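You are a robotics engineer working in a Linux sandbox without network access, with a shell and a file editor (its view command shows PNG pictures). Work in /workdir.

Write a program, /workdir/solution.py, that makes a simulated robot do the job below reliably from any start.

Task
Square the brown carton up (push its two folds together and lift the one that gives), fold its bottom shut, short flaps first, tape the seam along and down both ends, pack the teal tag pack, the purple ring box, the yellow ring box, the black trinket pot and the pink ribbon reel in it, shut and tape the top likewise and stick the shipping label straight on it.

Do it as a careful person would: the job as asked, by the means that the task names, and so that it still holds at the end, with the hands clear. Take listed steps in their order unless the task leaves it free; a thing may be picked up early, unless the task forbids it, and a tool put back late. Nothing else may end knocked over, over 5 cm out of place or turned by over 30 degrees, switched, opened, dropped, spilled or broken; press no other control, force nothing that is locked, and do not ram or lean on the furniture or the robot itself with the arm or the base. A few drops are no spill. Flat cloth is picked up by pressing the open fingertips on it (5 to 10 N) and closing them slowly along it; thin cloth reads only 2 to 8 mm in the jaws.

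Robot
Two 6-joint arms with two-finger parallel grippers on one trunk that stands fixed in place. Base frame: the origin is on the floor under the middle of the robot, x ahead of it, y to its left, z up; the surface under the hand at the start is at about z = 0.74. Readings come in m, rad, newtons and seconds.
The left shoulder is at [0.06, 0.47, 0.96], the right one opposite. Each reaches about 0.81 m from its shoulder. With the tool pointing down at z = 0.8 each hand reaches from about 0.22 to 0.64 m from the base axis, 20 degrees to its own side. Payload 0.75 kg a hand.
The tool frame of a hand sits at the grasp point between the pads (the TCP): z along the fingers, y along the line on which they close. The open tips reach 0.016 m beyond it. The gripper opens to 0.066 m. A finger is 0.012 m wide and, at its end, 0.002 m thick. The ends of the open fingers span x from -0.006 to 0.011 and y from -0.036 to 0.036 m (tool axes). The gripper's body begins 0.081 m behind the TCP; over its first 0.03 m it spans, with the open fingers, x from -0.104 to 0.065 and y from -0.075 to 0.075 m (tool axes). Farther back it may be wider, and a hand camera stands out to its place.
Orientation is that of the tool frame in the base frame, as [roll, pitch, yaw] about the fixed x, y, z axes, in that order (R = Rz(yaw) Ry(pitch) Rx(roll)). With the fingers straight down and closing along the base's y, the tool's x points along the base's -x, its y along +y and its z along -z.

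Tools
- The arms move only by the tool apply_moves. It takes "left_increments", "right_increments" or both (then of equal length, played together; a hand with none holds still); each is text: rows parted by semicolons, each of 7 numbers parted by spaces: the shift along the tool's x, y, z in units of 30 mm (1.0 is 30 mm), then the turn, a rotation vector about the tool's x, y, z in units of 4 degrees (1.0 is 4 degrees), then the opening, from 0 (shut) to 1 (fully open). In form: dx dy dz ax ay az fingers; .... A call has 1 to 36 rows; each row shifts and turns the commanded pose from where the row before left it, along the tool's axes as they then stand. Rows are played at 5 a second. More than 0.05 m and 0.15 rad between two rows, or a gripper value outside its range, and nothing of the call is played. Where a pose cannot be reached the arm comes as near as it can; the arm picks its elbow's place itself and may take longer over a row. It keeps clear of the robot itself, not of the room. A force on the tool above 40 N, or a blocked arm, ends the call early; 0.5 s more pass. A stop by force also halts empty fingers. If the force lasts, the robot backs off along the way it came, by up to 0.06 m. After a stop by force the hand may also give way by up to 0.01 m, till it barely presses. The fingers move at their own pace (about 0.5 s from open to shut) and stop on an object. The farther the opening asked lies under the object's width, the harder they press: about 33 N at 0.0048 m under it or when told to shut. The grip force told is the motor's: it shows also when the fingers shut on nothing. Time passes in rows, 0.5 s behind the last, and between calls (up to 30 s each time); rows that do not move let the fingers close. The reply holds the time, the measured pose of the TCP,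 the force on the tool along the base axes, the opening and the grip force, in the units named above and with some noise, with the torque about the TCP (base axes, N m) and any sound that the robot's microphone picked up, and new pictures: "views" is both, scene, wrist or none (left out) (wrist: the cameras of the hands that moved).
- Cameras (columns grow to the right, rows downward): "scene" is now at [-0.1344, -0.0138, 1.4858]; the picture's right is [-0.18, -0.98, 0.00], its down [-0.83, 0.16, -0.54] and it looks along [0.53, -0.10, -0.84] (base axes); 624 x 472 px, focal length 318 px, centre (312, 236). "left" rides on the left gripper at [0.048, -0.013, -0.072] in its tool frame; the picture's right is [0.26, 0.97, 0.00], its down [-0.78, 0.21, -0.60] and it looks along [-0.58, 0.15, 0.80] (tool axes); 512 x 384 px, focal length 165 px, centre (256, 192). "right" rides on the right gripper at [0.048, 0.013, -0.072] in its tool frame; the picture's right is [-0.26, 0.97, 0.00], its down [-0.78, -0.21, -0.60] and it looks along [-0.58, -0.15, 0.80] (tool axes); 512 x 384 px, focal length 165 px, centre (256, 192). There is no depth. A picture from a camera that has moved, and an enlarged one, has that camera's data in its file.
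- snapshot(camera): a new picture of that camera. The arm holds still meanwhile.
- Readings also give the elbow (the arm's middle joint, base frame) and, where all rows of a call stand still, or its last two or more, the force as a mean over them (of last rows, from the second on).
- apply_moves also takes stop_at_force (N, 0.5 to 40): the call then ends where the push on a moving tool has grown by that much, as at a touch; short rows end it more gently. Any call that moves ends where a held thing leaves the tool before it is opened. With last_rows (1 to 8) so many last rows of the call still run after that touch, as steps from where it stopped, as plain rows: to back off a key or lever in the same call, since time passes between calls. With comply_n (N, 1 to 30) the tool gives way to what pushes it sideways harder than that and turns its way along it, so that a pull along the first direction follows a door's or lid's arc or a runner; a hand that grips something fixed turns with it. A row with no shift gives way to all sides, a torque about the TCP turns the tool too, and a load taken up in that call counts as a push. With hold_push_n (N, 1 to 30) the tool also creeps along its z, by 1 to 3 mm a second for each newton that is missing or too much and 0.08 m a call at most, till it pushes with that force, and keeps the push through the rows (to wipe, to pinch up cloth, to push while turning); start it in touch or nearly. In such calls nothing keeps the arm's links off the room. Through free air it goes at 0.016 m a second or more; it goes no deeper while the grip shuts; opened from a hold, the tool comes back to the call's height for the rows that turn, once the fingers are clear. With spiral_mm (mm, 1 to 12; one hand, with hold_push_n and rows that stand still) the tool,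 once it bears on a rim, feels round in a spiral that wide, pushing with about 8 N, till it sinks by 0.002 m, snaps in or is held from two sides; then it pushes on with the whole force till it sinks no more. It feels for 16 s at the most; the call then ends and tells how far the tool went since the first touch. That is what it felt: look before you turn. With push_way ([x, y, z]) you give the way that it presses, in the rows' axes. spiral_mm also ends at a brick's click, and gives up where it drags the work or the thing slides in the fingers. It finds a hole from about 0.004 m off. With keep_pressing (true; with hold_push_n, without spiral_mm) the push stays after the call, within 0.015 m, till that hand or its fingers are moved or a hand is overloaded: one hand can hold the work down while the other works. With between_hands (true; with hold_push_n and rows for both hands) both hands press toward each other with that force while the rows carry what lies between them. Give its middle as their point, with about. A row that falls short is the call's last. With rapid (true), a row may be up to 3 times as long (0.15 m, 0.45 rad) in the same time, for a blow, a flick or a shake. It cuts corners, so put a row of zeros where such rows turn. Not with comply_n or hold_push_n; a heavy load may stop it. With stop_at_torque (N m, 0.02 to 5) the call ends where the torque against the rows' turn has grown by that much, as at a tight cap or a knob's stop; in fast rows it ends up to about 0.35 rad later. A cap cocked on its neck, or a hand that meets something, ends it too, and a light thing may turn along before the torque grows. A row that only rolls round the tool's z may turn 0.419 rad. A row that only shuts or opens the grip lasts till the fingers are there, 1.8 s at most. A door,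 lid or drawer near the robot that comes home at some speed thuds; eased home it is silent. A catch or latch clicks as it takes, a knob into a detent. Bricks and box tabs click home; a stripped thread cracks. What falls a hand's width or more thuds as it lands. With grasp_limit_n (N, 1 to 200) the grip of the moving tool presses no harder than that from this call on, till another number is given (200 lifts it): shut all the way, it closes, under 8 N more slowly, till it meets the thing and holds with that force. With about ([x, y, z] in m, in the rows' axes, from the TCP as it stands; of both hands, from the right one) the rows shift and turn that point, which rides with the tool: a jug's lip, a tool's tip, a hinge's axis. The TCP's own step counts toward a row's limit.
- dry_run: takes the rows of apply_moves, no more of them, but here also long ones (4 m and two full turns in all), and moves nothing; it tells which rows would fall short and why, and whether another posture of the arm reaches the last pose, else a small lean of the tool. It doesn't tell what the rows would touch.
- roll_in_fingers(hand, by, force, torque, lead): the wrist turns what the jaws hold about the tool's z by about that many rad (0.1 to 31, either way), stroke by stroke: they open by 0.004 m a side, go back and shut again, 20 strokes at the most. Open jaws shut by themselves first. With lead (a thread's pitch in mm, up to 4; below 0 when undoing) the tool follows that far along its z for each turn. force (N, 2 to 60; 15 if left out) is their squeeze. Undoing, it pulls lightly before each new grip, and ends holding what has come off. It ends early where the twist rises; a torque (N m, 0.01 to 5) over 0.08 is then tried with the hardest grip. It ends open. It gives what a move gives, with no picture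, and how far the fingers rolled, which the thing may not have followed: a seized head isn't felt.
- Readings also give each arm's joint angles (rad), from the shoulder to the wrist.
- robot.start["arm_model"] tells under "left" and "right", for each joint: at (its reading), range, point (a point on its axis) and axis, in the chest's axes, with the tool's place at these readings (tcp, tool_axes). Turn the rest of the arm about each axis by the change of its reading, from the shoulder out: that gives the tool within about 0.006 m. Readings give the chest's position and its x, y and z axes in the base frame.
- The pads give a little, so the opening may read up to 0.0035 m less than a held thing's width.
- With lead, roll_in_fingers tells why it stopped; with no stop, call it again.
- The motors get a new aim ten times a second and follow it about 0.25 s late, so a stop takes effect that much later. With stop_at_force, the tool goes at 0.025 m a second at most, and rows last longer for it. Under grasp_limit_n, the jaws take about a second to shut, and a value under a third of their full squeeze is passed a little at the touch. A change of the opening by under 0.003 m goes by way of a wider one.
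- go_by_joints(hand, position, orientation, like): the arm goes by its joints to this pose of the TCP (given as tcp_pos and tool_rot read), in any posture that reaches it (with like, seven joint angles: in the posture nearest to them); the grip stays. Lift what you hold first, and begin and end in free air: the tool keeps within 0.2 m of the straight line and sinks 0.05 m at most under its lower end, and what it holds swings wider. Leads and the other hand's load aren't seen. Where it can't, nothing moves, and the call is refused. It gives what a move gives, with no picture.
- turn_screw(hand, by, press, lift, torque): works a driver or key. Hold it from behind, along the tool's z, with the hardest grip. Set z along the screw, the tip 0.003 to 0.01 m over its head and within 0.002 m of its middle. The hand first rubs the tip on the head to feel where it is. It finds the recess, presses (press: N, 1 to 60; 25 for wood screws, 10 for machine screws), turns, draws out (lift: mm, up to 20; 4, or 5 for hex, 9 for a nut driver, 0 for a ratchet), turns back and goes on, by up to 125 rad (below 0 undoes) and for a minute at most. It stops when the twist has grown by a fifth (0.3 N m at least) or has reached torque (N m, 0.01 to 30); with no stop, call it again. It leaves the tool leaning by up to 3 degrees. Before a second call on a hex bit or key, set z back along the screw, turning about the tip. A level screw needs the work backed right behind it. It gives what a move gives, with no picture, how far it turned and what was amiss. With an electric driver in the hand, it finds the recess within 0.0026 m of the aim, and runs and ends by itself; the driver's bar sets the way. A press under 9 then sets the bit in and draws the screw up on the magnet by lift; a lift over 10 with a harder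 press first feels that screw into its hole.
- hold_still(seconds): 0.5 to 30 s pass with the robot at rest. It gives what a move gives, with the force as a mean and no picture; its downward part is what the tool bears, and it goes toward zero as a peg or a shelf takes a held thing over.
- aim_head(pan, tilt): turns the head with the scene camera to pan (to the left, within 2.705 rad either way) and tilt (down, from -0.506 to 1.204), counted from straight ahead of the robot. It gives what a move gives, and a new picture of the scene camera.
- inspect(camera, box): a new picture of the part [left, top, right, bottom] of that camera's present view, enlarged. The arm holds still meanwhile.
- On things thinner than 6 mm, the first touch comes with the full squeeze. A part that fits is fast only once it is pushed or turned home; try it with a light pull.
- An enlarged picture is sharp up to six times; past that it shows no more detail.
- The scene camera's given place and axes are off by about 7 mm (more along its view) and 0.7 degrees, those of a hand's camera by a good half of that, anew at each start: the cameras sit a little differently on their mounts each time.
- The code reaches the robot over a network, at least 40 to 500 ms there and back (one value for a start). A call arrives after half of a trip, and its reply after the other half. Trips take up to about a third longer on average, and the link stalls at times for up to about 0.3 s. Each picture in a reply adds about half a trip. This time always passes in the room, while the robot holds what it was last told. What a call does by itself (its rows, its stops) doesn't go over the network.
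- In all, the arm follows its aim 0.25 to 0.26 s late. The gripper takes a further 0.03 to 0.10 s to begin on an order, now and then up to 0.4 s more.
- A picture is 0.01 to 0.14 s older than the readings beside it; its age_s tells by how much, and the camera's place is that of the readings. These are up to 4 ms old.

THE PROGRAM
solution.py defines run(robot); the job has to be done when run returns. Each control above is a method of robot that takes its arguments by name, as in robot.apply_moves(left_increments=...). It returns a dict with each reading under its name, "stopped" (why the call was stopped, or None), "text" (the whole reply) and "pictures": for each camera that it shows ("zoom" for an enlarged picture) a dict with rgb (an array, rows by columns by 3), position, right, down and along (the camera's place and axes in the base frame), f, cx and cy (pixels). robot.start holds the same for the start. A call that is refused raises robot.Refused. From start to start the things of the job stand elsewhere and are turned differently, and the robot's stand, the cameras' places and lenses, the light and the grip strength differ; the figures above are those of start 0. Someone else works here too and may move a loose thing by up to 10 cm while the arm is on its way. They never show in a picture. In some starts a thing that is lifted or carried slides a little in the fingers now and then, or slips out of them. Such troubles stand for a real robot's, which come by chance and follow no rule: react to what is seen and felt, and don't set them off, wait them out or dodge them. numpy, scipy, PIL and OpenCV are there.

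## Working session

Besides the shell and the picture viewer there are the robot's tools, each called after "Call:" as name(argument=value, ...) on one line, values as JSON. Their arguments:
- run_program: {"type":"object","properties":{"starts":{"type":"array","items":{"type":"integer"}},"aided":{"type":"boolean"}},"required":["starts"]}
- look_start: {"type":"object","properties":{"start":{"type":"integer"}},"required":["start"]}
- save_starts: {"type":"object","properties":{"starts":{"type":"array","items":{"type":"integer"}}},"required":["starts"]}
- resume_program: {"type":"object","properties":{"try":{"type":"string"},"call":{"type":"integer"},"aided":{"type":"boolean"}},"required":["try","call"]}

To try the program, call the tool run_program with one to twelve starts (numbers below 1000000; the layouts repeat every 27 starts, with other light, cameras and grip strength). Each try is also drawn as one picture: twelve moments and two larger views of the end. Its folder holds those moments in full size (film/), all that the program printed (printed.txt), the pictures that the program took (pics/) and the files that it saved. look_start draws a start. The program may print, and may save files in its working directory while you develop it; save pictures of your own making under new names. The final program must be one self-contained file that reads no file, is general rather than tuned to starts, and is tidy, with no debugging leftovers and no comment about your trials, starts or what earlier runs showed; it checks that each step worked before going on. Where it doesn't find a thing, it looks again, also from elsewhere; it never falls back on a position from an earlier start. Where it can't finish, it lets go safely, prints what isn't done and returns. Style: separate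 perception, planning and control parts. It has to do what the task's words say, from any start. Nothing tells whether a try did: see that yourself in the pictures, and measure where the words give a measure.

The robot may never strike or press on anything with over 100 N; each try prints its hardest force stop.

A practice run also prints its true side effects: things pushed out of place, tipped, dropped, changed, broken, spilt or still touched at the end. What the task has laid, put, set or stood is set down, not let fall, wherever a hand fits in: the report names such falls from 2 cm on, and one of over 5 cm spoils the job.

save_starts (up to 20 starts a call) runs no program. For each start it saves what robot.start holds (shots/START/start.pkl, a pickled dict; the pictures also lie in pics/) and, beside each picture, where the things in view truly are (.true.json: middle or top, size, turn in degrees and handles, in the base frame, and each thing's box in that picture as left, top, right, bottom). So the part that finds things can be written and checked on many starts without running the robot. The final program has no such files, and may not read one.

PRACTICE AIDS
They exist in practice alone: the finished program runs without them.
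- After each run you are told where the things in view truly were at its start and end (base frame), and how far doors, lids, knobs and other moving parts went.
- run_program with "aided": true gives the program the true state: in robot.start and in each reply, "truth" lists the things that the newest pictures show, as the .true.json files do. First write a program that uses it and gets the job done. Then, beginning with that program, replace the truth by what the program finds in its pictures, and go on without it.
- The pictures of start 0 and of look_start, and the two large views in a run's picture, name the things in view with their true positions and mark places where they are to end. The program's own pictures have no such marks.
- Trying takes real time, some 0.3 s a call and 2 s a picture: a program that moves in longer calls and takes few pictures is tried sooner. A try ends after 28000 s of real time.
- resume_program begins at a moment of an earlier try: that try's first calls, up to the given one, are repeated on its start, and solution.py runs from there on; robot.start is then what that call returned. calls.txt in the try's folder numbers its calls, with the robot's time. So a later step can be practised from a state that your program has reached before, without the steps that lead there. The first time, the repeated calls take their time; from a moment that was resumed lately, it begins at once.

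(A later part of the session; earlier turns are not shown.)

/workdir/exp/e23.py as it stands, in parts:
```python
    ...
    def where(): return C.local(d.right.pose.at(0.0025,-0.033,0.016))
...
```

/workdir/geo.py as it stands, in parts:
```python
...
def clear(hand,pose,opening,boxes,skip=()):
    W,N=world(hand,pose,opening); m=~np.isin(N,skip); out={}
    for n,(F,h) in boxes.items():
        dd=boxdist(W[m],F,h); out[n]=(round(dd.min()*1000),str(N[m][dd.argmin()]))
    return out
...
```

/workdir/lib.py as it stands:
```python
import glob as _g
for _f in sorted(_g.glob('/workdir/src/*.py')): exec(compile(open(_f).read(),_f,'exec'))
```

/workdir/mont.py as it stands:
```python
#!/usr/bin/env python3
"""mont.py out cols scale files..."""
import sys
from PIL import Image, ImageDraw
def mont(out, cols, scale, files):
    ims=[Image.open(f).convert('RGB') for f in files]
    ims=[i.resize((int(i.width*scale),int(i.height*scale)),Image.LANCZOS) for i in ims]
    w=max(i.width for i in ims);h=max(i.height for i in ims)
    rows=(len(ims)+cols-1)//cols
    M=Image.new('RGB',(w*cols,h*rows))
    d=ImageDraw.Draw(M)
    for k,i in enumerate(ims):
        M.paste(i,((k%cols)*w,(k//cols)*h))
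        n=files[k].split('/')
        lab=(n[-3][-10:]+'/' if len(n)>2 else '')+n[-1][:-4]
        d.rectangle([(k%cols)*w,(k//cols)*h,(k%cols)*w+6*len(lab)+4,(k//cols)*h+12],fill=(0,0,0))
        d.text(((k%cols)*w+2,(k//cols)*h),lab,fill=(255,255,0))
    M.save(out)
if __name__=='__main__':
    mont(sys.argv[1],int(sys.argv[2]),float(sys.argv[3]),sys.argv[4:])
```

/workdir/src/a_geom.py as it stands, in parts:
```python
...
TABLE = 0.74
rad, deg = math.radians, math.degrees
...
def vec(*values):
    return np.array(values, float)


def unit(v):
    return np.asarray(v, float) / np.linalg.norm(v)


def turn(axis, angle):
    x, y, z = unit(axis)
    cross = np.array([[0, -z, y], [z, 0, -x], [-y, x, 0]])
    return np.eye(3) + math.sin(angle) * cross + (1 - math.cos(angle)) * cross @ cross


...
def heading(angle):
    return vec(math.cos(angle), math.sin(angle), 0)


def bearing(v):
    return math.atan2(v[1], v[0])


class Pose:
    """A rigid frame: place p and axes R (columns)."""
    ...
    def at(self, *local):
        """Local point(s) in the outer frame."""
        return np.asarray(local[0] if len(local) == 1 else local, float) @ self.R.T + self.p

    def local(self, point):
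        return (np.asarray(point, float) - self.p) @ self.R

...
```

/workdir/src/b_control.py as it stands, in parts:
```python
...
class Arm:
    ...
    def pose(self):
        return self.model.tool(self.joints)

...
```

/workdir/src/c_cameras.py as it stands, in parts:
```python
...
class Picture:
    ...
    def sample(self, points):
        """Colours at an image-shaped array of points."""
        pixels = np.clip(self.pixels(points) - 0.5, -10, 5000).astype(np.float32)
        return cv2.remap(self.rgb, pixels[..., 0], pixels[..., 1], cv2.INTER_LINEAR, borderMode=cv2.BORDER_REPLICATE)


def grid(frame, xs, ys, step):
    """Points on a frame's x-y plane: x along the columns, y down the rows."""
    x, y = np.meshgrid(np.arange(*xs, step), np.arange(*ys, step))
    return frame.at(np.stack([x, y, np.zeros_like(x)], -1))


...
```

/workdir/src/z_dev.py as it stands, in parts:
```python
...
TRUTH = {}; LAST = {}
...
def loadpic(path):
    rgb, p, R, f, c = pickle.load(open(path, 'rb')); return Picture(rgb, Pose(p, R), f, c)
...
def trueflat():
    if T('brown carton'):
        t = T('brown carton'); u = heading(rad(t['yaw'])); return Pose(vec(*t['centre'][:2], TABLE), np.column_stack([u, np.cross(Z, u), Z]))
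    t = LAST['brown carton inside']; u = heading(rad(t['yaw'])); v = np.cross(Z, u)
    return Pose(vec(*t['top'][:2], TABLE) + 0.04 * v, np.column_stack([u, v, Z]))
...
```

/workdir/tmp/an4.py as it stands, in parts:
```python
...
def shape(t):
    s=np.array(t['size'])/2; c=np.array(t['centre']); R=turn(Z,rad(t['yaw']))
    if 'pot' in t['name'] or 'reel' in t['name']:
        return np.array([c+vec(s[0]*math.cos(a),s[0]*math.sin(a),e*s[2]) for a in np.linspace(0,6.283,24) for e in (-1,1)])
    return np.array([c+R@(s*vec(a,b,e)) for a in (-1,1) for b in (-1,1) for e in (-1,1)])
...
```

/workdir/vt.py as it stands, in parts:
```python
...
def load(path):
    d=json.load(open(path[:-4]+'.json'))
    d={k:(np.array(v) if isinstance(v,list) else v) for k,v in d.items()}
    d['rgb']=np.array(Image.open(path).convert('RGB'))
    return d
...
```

View /workdir/tmp/m.png

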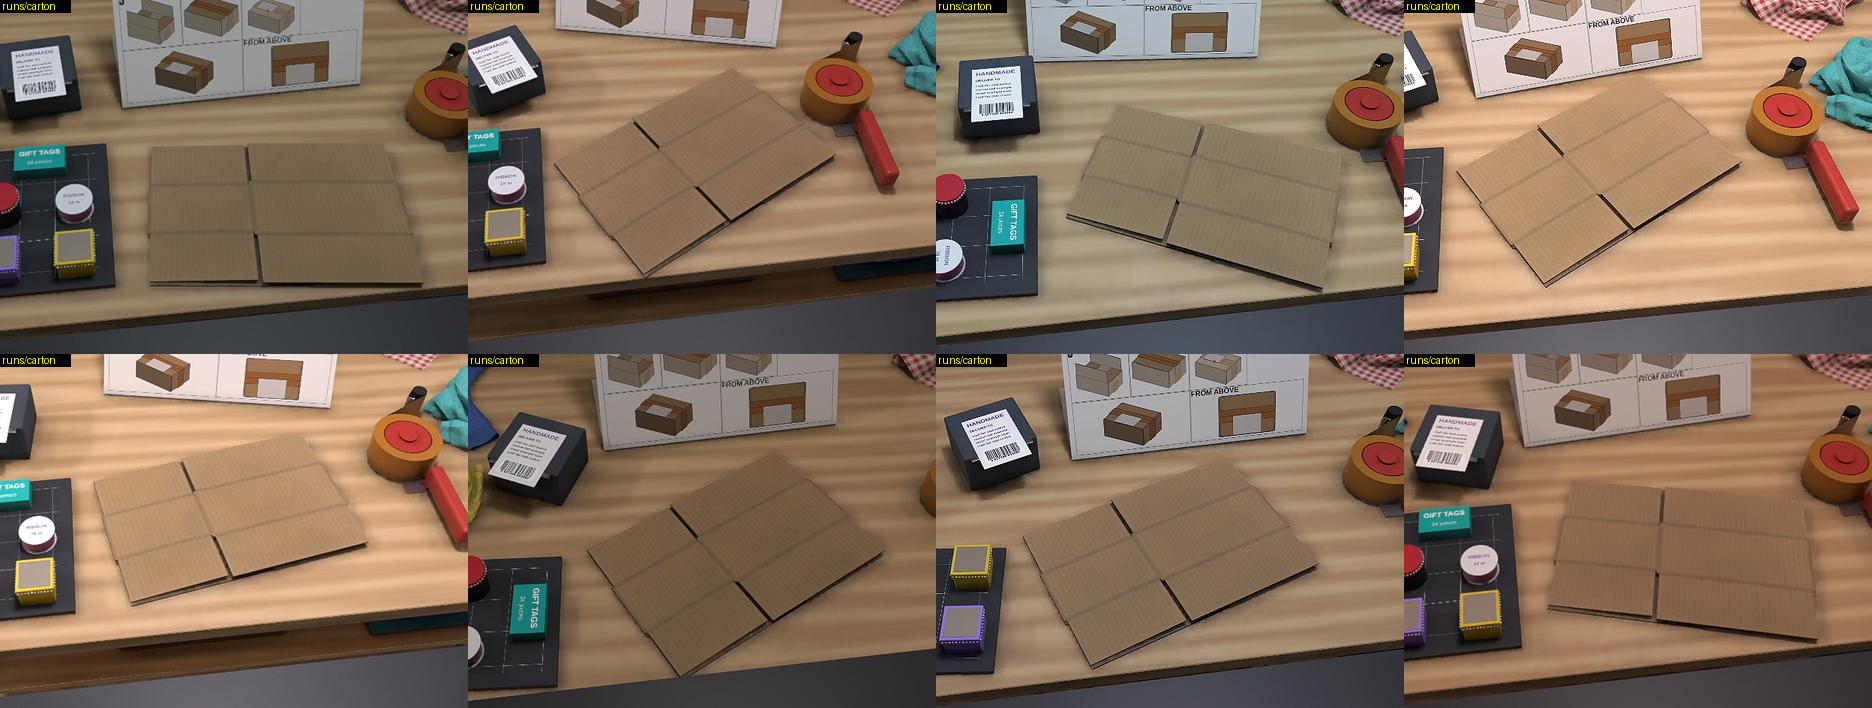

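View /workdir/tmp/m2.png

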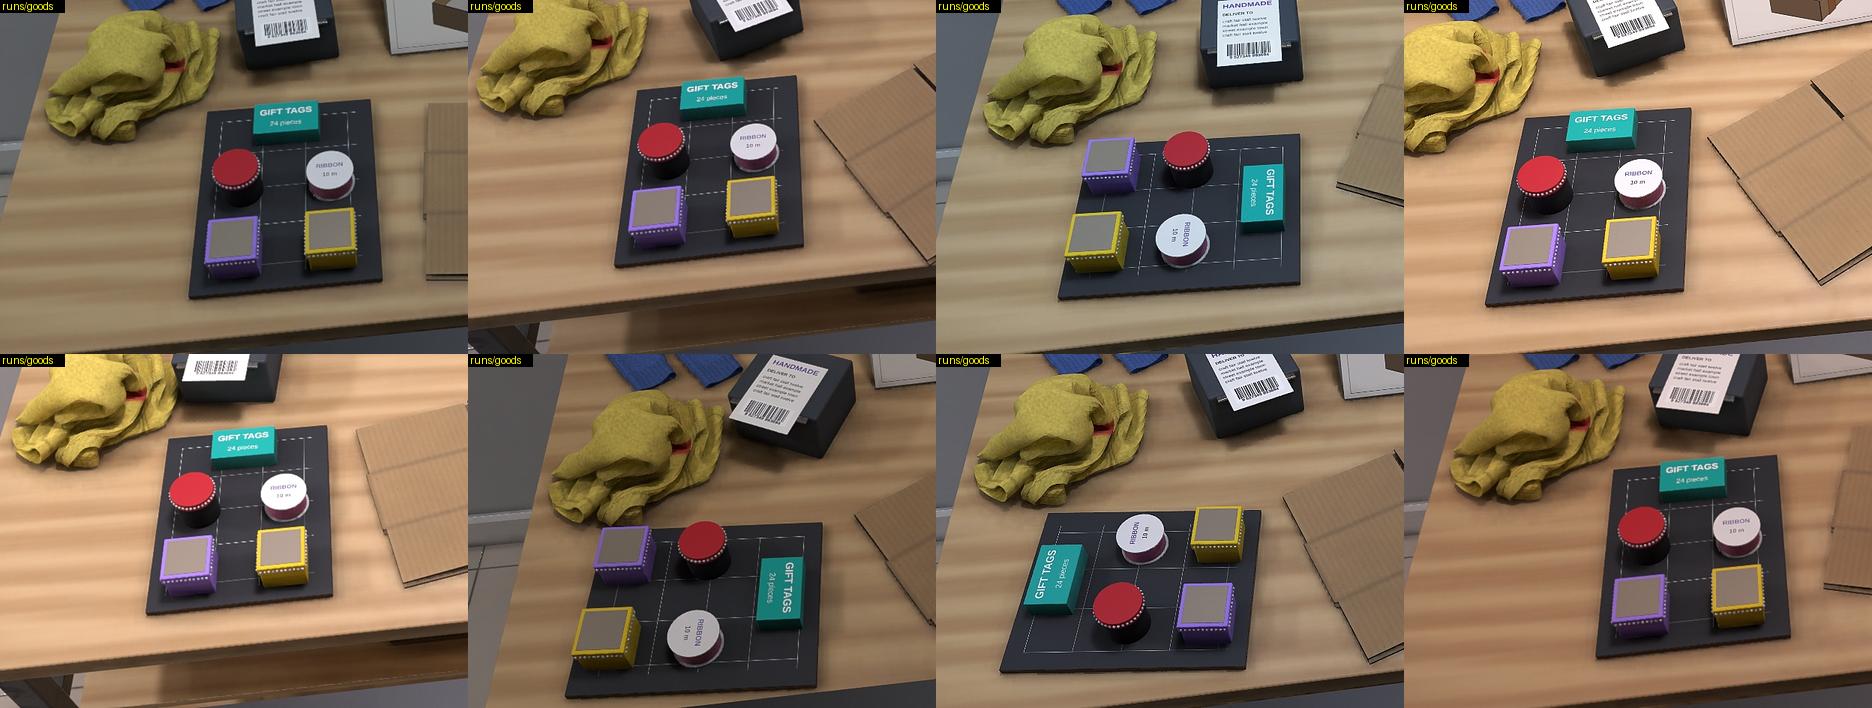

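```bash
cd /workdir && python3 mont.py tmp/m.png 4 0.75 runs/066_start{0,1,2,4}/gun.png runs/066_start{0,1,10,11}/label.png; for r in 033 039 040 041 047 051 052 060 061 064 065; do echo $r $(ls runs/${r}_start7/pics | grep png | tr '\n' ' '); done
```

```text
033 120_zoom.png
039 123_zoom.png
040
041 199_zoom.png
047 254_zoom.png 263_zoom.png
051 248_zoom.png 262_zoom.png
052 263_zoom.png 292_zoom.png 295_zoom.png 296_scene.png
060 366_zoom.png 383_zoom.png 387_zoom.png 390_left.png
061 388_zoom.png 435_zoom.png
064 438_zoom.png 439_scene.png 452_scene.png 478_zoom.png 479_scene.png 500_scene.png 517_scene.png 538_scene.png 555_scene.png 576_scene.png 593_scene.png 614_scene.png 631_scene.png 652_scene.png 671_zoom.png
065 680_zoom.png 681_scene.png 698_scene.png 717_zoom.png 718_scene.png 719_zoom.png 722_left.png 727_left.png 728_zoom.png 731_left.png 734_left.png 737_left.png 740_left.png 743_left.png 744_zoom.pngls: cannot access 'runs/040_start7/pics': No such file or directory
```

View /workdir/tmp/m.png

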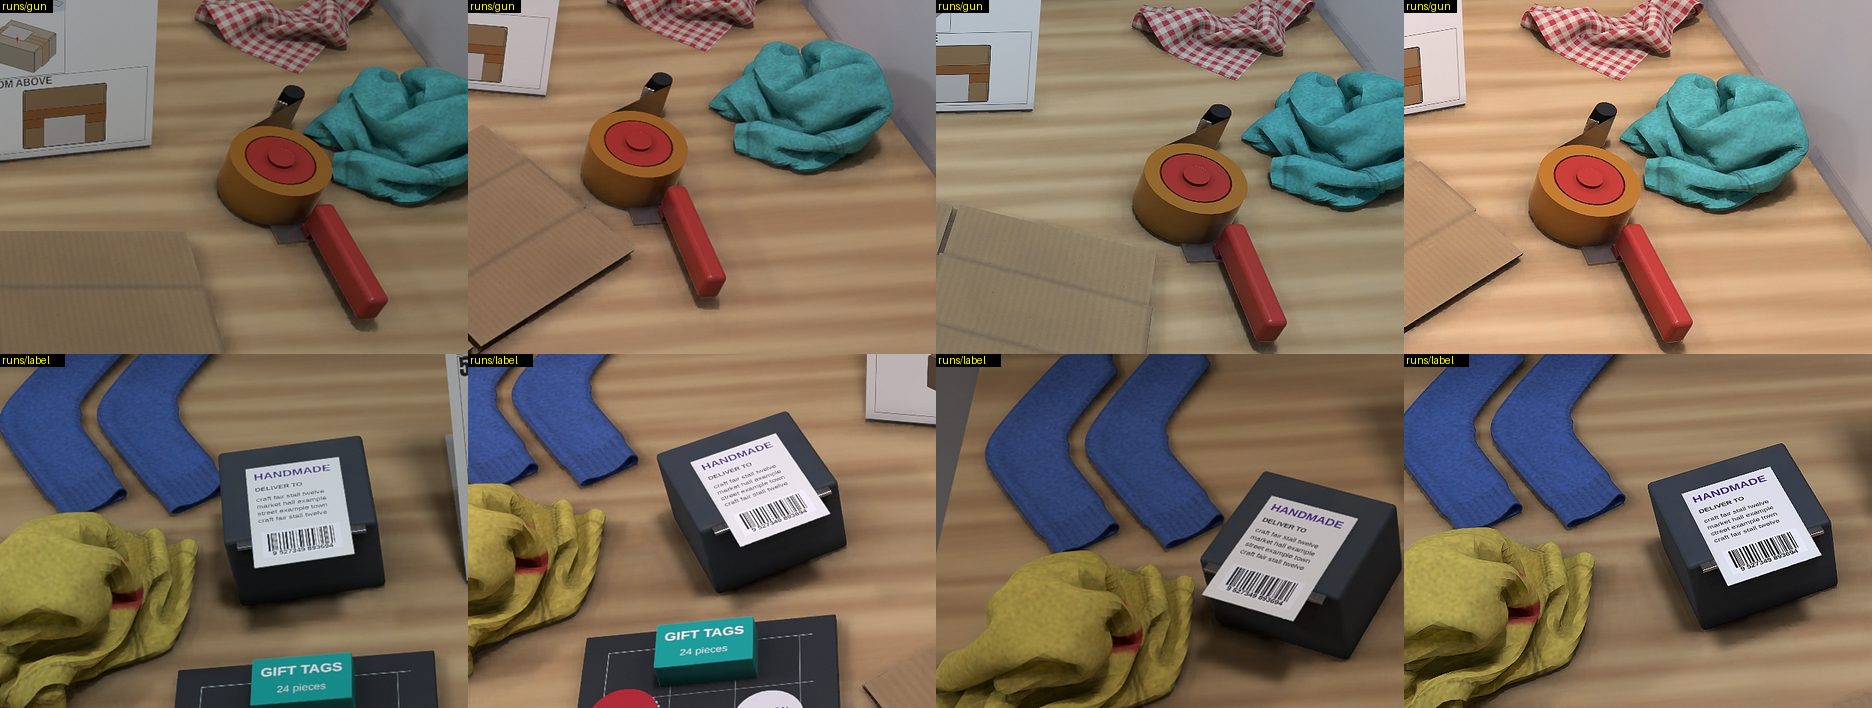

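```bash
cd /workdir && R=runs; python3 mont.py tmp/m.png 4 0.75 $R/033_start7/pics/120_zoom.png $R/039_start7/pics/123_zoom.png $R/041_start7/pics/199_zoom.png $R/051_start7/pics/248_zoom.png $R/052_start7/pics/292_zoom.png $R/060_start7/pics/387_zoom.png $R/061_start7/pics/435_zoom.png $R/064_start7/pics/478_zoom.png $R/065_start7/pics/717_zoom.png $R/052_start7/pics/296_scene.png $R/064_start7/pics/500_scene.png $R/060_start7/pics/383_zoom.png
```

```text
(no output)
```

View /workdir/tmp/m.png

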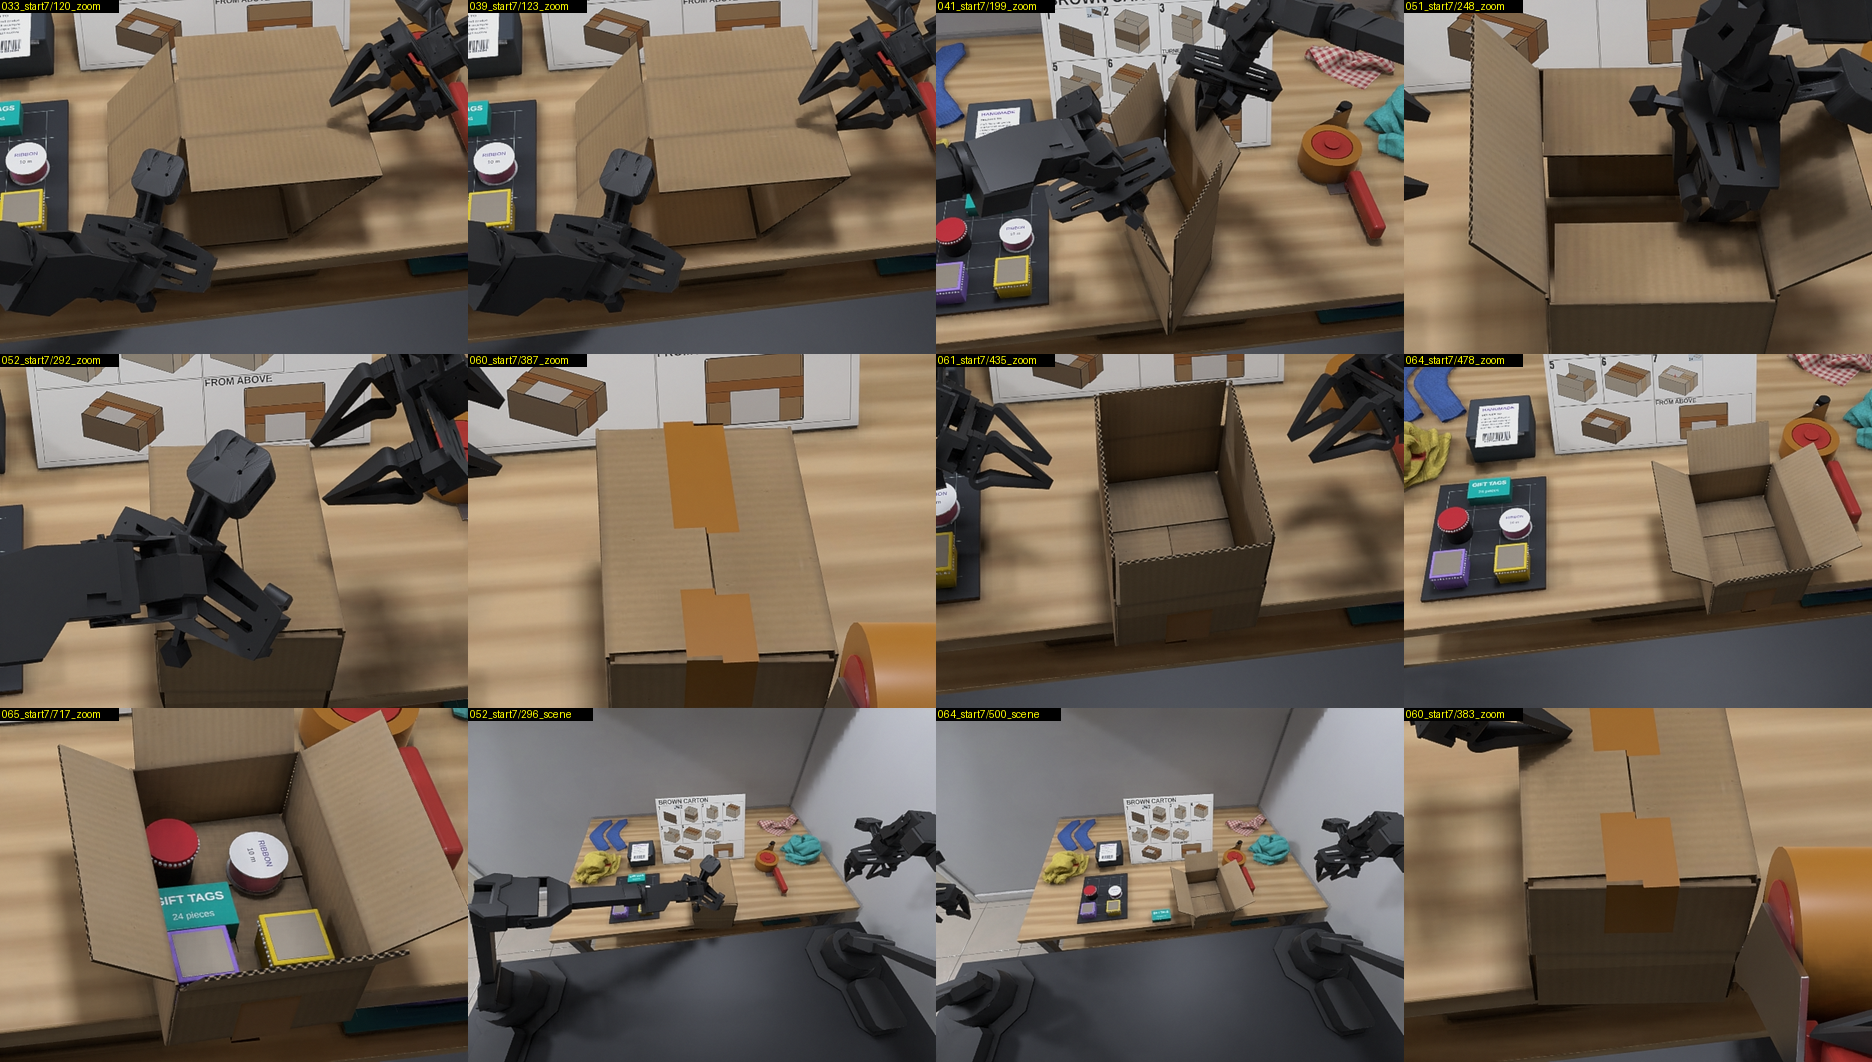

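```bash
cd /workdir && grep -h CHECKPOINT runs/0{20,33,39,40,41,47,51,52,53,54,60,61,64,65}_start7/printed.txt | tr '\n' ';'; python3 - <<'E'
from lib import *
ims=[]
for s in (2,4):
    D='runs/066_start%d/'%s; t=pickle.load(open(D+'truth.pkl','rb')); LAST.update(t); TRUTH.update(t); C=trueflat(); p=loadpic(D+'carton.pic')
    F=C@Pose((0,0,0.0105),np.diag([1,-1,-1]))
    im=p.sample(grid(F,(-.14,.29),(-.15,.15),.0005)).copy()
    for u in (-.11,.04,.11,.26):
        x=int((u+.14)/.0005); cv2.line(im,(x,0),(x,50),(0,0,255),1); cv2.line(im,(x,560),(x,600),(0,0,255),1)
    for v in (-.12,-.045,.045,.12):
        y=int((v+.15)/.0005); cv2.line(im,(0,y),(45,y),(0,0,255),1); cv2.line(im,(815,y),(860,y),(0,0,255),1)
    ims.append(im)
cv2.imwrite('tmp/m.png',np.hstack(ims)[...,::-1])
E
python3 mont.py tmp/m2.png 3 1 runs/053_start7/gun_scene.png runs/053_start7/gun_right.png runs/060_start7/pics/390_left.png
```

```text
CHECKPOINT cal call 29 t 32.4;CHECKPOINT in call 37 t 67.4;CHECKPOINT arc call 42 t 72.6;CHECKPOINT inC call 81 t 101.8;CHECKPOINT up call 100 t 117.3;CHECKPOINT sq call 118 t 144.4;CHECKPOINT pinch call 126 t 157.9;CHECKPOINT stand call 138 t 168.2;CHECKPOINT pinch call 126 t 157.4;CHECKPOINT stand call 138 t 167.8;CHECKPOINT two call 148 t 180.7;CHECKPOINT flat call 165 t 193.2;CHECKPOINT back call 173 t 200.1;CHECKPOINT square call 177 t 204.3;CHECKPOINT splayed call 181 t 214.1;CHECKPOINT short call 191 t 231.6;CHECKPOINT over call 195 t 237.2;CHECKPOINT held call 214 t 251.0;CHECKPOINT first call 222 t 260.0;CHECKPOINT wedge call 206 t 248.4;CHECKPOINT first call 219 t 259.1;CHECKPOINT both call 237 t 282.9;CHECKPOINT shut call 250 t 300.3;CHECKPOINT gun call 264 t 319.2;CHECKPOINT beside call 266 t 324.3;CHECKPOINT ontop call 289 t 342.9;CHECKPOINT low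 call 311 t 378.4;CHECKPOINT taped call 331 t 399.3;CHECKPOINT gunback call 341 t 414.3;CHECKPOINT over call 376 t 459.2;CHECKPOINT open call 415 t 514.2;CHECKPOINT packed call 608 t 776.2;CHECKPOINT packed call 645 t 832.6;CHECKPOINT atlabel call 656 t 844.7;
```

View /workdir/tmp/m.png

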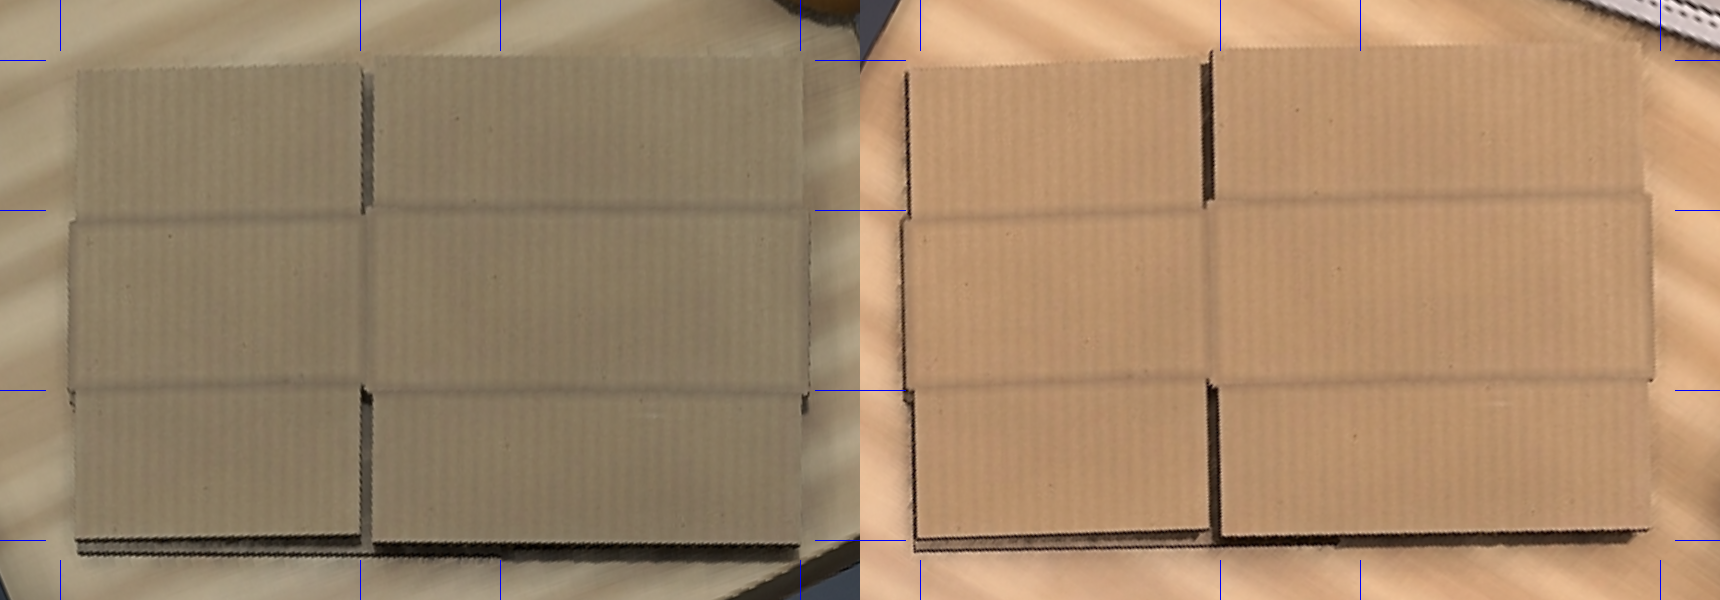

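View /workdir/tmp/m2.png

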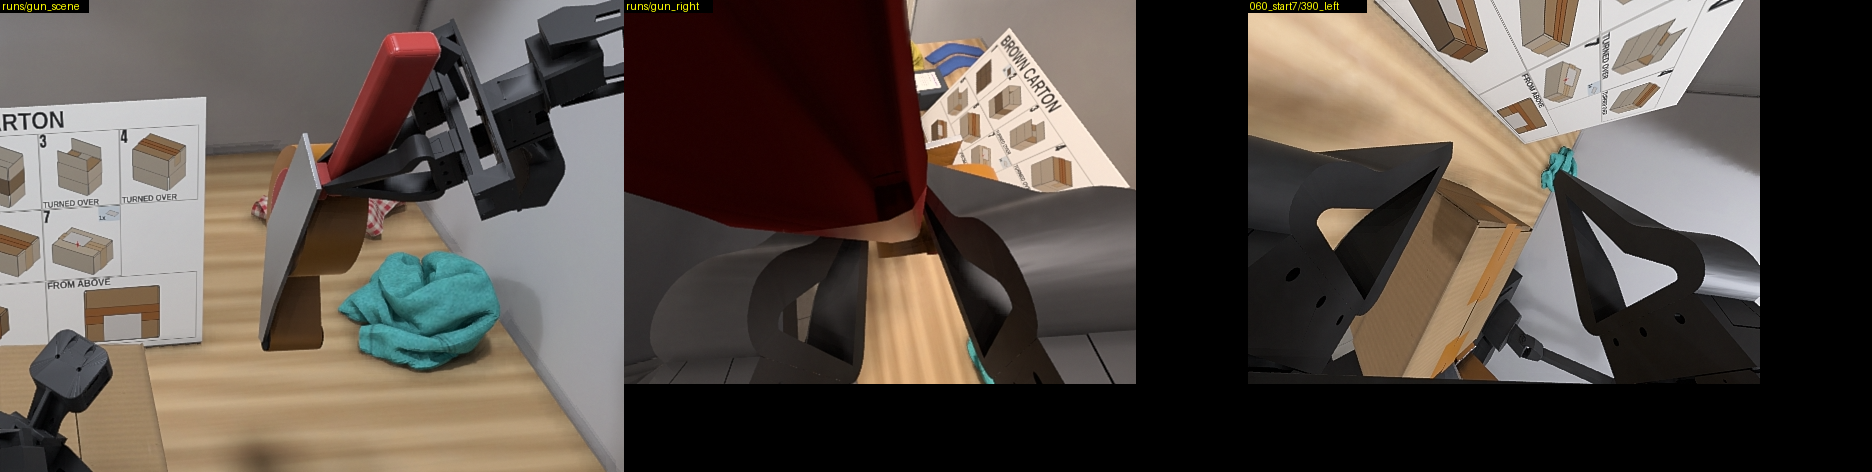

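```bash
cd /workdir
cat > src/d_edges.py <<'E'
# ======================================================================================
# Perception: laying wire figures of things on the edges in a picture
# ======================================================================================

class Figure:
    """Lines to be seen (pairs of ends), and the panels (corner and two sides) that may hide them."""

    def __init__(self, lines=(), panels=()):
        self.lines, self.panels = np.reshape(lines, (-1, 2, 3)), np.reshape(panels, (-1, 3, 3))

    def __add__(self, other):
        return Figure(np.r_[self.lines, other.lines], np.r_[self.panels, other.panels])

    def placed(self, frame):
        return Figure(frame.at(self.lines), self.panels @ frame.R.T + np.outer((1, 0, 0), frame.p))

    @classmethod
    def panel(cls, corner, a, b, sides=4):
        ends = [corner, corner + b, corner + a + b, corner + a, corner]
        return cls(list(zip(ends, ends[1:]))[:sides], [corner, a, b])

    @classmethod
    def oblong(cls, length, width, height):
        return cls(cls.panel(vec(-length / 2, -width / 2, height), length * X, width * Y).lines)

    @classmethod
    def ring(cls, centre, radius):
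        ends = [centre + radius * heading(angle) for angle in np.linspace(0, 2 * math.pi, 25)]
        return cls(list(zip(ends, ends[1:])))

    @classmethod
    def drum(cls, centre, radius, half):
        low, high = cls.ring(centre - half * Z, radius), cls.ring(centre + half * Z, radius)
        return low + high + cls(panels=[(a, b - a, 2 * half * Z) for a, b in low.lines])

    def stations(self, spacing):
        """Evenly spread places on the lines, as (line, share of its length)."""
        counts = np.maximum(1, np.round(np.linalg.norm(self.lines[:, 1] - self.lines[:, 0], axis=1) / spacing))
        return np.repeat(np.arange(len(counts)), counts.astype(int)), np.concatenate([(np.arange(n) + 0.5) / n for n in counts])

    def points(self, stations):
        line, share = stations
        return self.lines[line, 0] + share[:, None] * (self.lines[line, 1] - self.lines[line, 0])

    def hides(self, points, eye):
        corner, a, b = self.panels.transpose(1, 0, 2)
        normal = np.cross(a, b)
        normal /= np.linalg.norm(normal, axis=1, keepdims=True)
        front, behind = ((eye - corner) * normal).sum(1), ((corner - points[:, None]) * normal).sum(2)
        through = (front * behind > 0) & (np.abs(behind) > 0.0025)
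        hit = eye + (points - eye)[:, None] * (front / np.where(through, front + behind, 1))[..., None] - corner
        for side in (a, b):
            through &= np.abs((hit * side).sum(2) / (side * side).sum(1) - 0.5) < 0.51
        return through.any(1)


class Edges:
    """How plainly (0 to 1) a picture shows a straight edge, by direction and pixel."""

    WAYS, FAINT, CHANCE = 12, 0.07, 0.25

    def __init__(self, picture, unknown=None):
        self.picture = picture
        self.unknown = np.zeros(picture.rgb.shape[:2], bool) if unknown is None else unknown
        logs = np.log(picture.rgb.astype(np.float32) + 15)
        y, x = np.mgrid[-9:10, -9:10]
        steps = []
        for angle in np.arange(self.WAYS) * math.pi / self.WAYS:
            along, across = x * math.cos(angle) + y * math.sin(angle), y * math.cos(angle) - x * math.sin(angle)
            kernel = across * np.exp(-across ** 2 / 2.5 - along ** 2 / 32)
            steps.append(np.linalg.norm(cv2.filter2D(logs, -1, 2 * kernel / np.abs(kernel).sum()), axis=2))
        peak = cv2.dilate(np.max(steps, 0), np.ones((3, 3))) + 1e-6
        self.sharp = np.array([(step / peak) ** 4 for step in steps]) * peak ** 2 / (peak ** 2 + self.FAINT ** 2)
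        self.sharp = np.maximum(self.sharp, 0.7 * (np.roll(self.sharp, 1, 0) + np.roll(self.sharp, -1, 0)) / 1.4)

    def spread(self, pixels):
        """The map with each edge widened by so many pixels a side, less what chance gives."""
        size = 2 * round(pixels) + 1
        wide = [cv2.GaussianBlur(cv2.dilate(way, np.ones((size, size))), (0, 0), pixels / 2) for way in self.sharp]
        return np.where(self.unknown, 0, np.array(wide) - self.CHANCE)

    def read(self, table, pixels, tangents):
        way = np.round(np.arctan2(tangents[..., 1], tangents[..., 0]) * self.WAYS / math.pi).astype(int) % self.WAYS
        height, width = self.unknown.shape
        x, y = pixels[..., 0].astype(int), pixels[..., 1].astype(int)
        inside = (x >= 0) & (x < width) & (y >= 0) & (y < height)
        return table[way, np.clip(y, 0, height - 1), np.clip(x, 0, width - 1)] * inside


class Match:
    """The values for which a shape (a function from values to a Figure) lies best on a picture's edges."""

    STEP = 0.005

    def __init__(self, edges, shape, guess, doubt):
        self.edges, self.picture, self.shape = edges, edges.picture, shape
        self.guess, self.doubt = np.array(guess, float), np.array(doubt, float)
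        self.values = self.guess.copy()
        figure = shape(self.guess)
        self.stations = figure.stations(0.007)
        self.scale = self.picture.f / self.picture.pose.local(figure.lines.mean((0, 1)))[2]
        self.size = np.linalg.norm(np.ptp(figure.lines.reshape(-1, 3), axis=0)) / 2
        self.wide = edges.spread(0.6 * self.STEP * self.scale)
        self.quality = self.score = 0.0

    def view(self, values):
        """The figure's points, their lines' directions in the picture, and how much each point counts."""
        figure = self.shape(values)
        points, ends = figure.points(self.stations), figure.lines[self.stations[0]]
        run = self.picture.pixels(ends[:, 1]) - self.picture.pixels(ends[:, 0])
        length = np.linalg.norm(run, axis=1) + 1e-9
        weight = np.minimum(1, length / (0.7 * self.scale * np.linalg.norm(ends[:, 1] - ends[:, 0], axis=1)))
        return points, run / length[:, None], weight * ~figure.hides(points, self.picture.pose.p)

    def rough(self, values):
        points, tangents, weight = self.view(values)
        return self.edges.read(self.wide, self.picture.pixels(points), tangents) @ weight

    def places(self, reach, swing, count):
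        """The best few values that differ from the guess by a level shift and a turn (the first three values)."""
        steps = np.arange(-round(reach / self.STEP), round(reach / self.STEP) + 1) * self.STEP
        shifts = np.stack(np.meshgrid(steps, steps, [0], indexing='ij'), -1)
        turns = np.linspace(-swing, swing, 1 + 2 * math.ceil(swing / min(0.2, 1.5 * self.STEP / self.size)))
        scores = []
        for angle in turns:
            points, tangents, weight = self.view(self.guess + angle * np.eye(len(self.guess))[2])
            used = np.flatnonzero(weight)[::1 + len(points) // 300]
            scores.append(self.edges.read(self.wide, self.picture.pixels(points[used] + shifts), tangents[used]) @ weight[used])
        scores = np.array(scores)
        peaks = np.argwhere(scores == ndimage.maximum_filter(scores, 5))
        best = sorted(peaks, key=lambda peak: -scores[tuple(peak)])[:count]
        return [np.r_[self.guess[:3] + (steps[i], steps[j], turns[k]), self.guess[3:]] for k, i, j in best]

    def scan(self, values, index):
        """The values with one of them set to the best within three doubts of its guess."""
        trials = np.tile(values, (25, 1))
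        offs = np.linspace(-3, 3, len(trials))
        trials[:, index] = self.guess[index] + offs * self.doubt[index]
        return trials[np.argmax([self.rough(trial) for trial in trials] - 0.3 * offs ** 2)]

    def refine(self, values):
        """Draw the lines onto the nearest edges, looking less and less far to their sides."""
        sides = np.arange(-12, 12.1, 0.5)
        for window in np.geomspace(max(2.0, self.STEP * self.scale), 1.5, 12):
            points, tangents, weight = self.view(values)
            pixels, normals = self.picture.pixels(points), tangents[:, ::-1] * (-1, 1)
            known = ~self.edges.unknown[None].repeat(Edges.WAYS, 0)
            weight = weight * self.edges.read(known, pixels, tangents)
            found = self.edges.read(self.edges.sharp, pixels[:, None] + sides[:, None] * normals[:, None], tangents[:, None])
            pull = found * np.exp(-0.5 * (sides / window) ** 2)
            miss = pull @ sides / (pull.sum(1) + 1e-6)
            trust = np.sqrt(weight * pull.max(1)) / (2 * window)
            slopes = np.transpose([((self.picture.pixels(self.shape(values + step).points(self.stations)) - pixels) * normals).sum(1)
                                   for step in 1e-3 * np.diag(self.doubt)]) / 1e-3
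            change = np.linalg.lstsq(np.r_[slopes * trust[:, None], np.eye(len(values))],
                                     np.r_[1.3 * miss * trust, (self.guess - values) / self.doubt], rcond=None)[0]
            values = values + change * self.doubt
        plain = (found * np.exp(-0.5 * (sides / max(2.0, 0.002 * self.scale)) ** 2)).max(1)
        return values, (plain - Edges.CHANCE) @ weight, plain @ weight / (weight.sum() + 10)

    def solve(self, starts=None, scanned=()):
        results = []
        for values in [self.guess] if starts is None else starts:
            for _ in range(2 if scanned else 1):
                for index in scanned:
                    values = self.scan(values, index)
                values, score, quality = self.refine(values)
            results.append((values, score, quality))
        self.values, self.score, self.quality = max(results, key=lambda result: result[1])
        return self


E
cat > src/e_things.py <<'E'
# ======================================================================================
# Perception: the things of the job
# ======================================================================================

CARD, FLAP = 0.0034, 0.075
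HALF_LENGTH, HALF_WIDTH = 0.11, 0.075
HALF_HEIGHTS = (0.0455, 0.042)  # of the long and the short walls
ON_FLAPS, ON_BOTTOM = 0.1205, 0.049  # height of the walls' middle over the table


def level(x, y, yaw, z=TABLE):
    return Pose((x, y, z), turn(Z, yaw))


def tube_figure(shear, upper, lower, out):
    """The carton about the middle of its walls: left, near, right and far wall, each with two flaps."""
    slant = HALF_WIDTH * heading(shear)
    corners = [slant + HALF_LENGTH * X, slant - HALF_LENGTH * X, -slant - HALF_LENGTH * X, -slant + HALF_LENGTH * X]
    figure = Figure()
    for k, corner in enumerate(corners):
        side, half = corners[(k + 1) % 4] - corner, HALF_HEIGHTS[k % 2]
        along = unit(side)
        outward = vec(along[1], -along[0], 0)
        figure += Figure.panel(corner + out * outward + half * Z, -2 * half * Z, side, sides=3)
        for up, angle in ((Z, upper[k]), (-Z, lower)):
            way, face = (up * math.cos(angle) - outward * math.sin(angle), outward * math.cos(angle) + up * math.sin(angle))
            figure += Figure.panel(corner + 0.003 * along + half * up + out * face, side - 0.006 * along, FLAP * way, sides=3)
    return figure


def lying_frame(sheet, shear):
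    """The walls' frame of the carton that lies on its front wall, which has the frame `sheet`."""
    return sheet @ Pose((HALF_WIDTH * math.cos(shear), 0, CARD + HALF_WIDTH * math.sin(shear)), np.column_stack([-X, -Z, -Y]))


def lying_figure(values):
    x, y, yaw, shear, bend = values
    return tube_figure(shear, (0, 0, 0, bend), 0, CARD).placed(lying_frame(level(x, y, yaw), shear))


def standing_figure(values, height):
    x, y, yaw, shear, *flaps = values
    return tube_figure(shear, flaps, math.pi / 2 * (height == ON_BOTTOM), CARD / 2).placed(level(x, y, yaw, TABLE + height))


def robot_pixels(picture):
    """Where the picture is dark and grey, as the arms are."""
    rgb = cv2.GaussianBlur(picture.rgb.astype(np.float32), (0, 0), 1.0)
    grey = ((rgb[..., 0] < 1.2 * rgb[..., 2] + 4) & (rgb.max(2) < 110)).astype(np.uint8)
    return cv2.dilate(cv2.morphologyEx(grey, cv2.MORPH_OPEN, np.ones((7, 7))), np.ones((7, 7))) > 0


E
cat >> src/z_dev.py <<'E'
def overlay(m, name=None):
    im = cv2.resize(m.picture.rgb, None, fx=1.5, fy=1.5, interpolation=cv2.INTER_CUBIC)
    un = cv2.resize(m.edges.unknown.astype(np.uint8), im.shape[1::-1]) > 0; im[un] = im[un] * vec(.7, .7, 1) + vec(0, 0, 0)
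    pts, tg, w = m.view(m.values); px = m.picture.pixels(pts) * 1.5
    for p, k in zip(px, w):
        if k > 0 and abs(p).max() < 5000: cv2.circle(im, (int(p[0]), int(p[1])), 1, (0, 255, 0), -1)
    cv2.putText(im, '%.2f %.0f' % (m.quality, m.score), (5, im.shape[0] - 8), 0, 0.8, (255, 255, 255), 2)
    if name: cv2.imwrite(name, im[..., ::-1])
    return im
E
cat > tmp/v1.py <<'E'
from lib import *
ims=[]
for s in (0,1,2,4,6,10,11,12):
    D='runs/066_start%d/'%s; t=pickle.load(open(D+'truth.pkl','rb')); TRUTH.clear(); LAST.update(t); TRUTH.update(t); C=trueflat(); p=loadpic(D+'carton.pic')
    t0=time.time(); E=Edges(p,robot_pixels(p)); t1=time.time()
    m=Match(E,lying_figure,(.43,-.13,-math.pi/2,rad(2),0),(.1,.1,.5,.01,.01)); st=m.places(.14,rad(40),3); t2=time.time(); m.solve(st)
    print(s,((m.values[:2]-C.p[:2])*1000).round(1),round(deg(m.values[2]-bearing(C.R[:,0])),1),np.degrees(m.values[3:]).round(1),round(m.quality,2),[round(m.refine(v)[2],2) for v in st],'t %.1f %.1f %.1f'%(t1-t0,t2-t1,time.time()-t2))
    ims.append(overlay(m,'tmp/o%d.png'%len(ims)))
E
python3 - < tmp/v1.py; python3 mont.py tmp/m.png 2 1 tmp/o{0,3,5,6}.png
```

```text
0 [ 0.1 -1.7] -0.2 [2.4 0.2] 0.66 [np.float64(0.66), np.float64(0.51), np.float64(0.51)] t 3.4 3.2 1.1
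1 [3.5 2. ] 0.5 [ 2.4 -0. ] 0.63 [np.float64(0.63), np.float64(0.37), np.float64(0.39)] t 3.4 4.1 1.5
2 [-2.2 -2.7] -0.5 [2.2 0.1] 0.62 [np.float64(0.62), np.float64(0.45), np.float64(0.43)] t 3.2 3.9 1.4
4 [-1.7  5.7] 0.9 [2.4 0.1] 0.61 [np.float64(0.61), np.float64(0.43), np.float64(0.36)] t 3.4 3.5 1.5
6 [2.5 0.8] -0.0 [2.4 0.1] 0.62 [np.float64(0.62), np.float64(0.45), np.float64(0.4)] t 3.6 3.7 1.4
10 [-0.4 -1.9] -0.4 [2.5 0. ] 0.61 [np.float64(0.61), np.float64(0.43), np.float64(0.36)] t 3.4 3.9 1.6
11 [-7.6  3.5] -0.0 [2.3 0. ] 0.61 [np.float64(0.61), np.float64(0.38), np.float64(0.37)] t 3.1 3.7 1.5
12 [-5.6 -2.4] -0.6 [2. 0.] 0.62 [np.float64(0.62), np.float64(0.46), np.float64(0.48)] t 3.1 3.6 1.4
```

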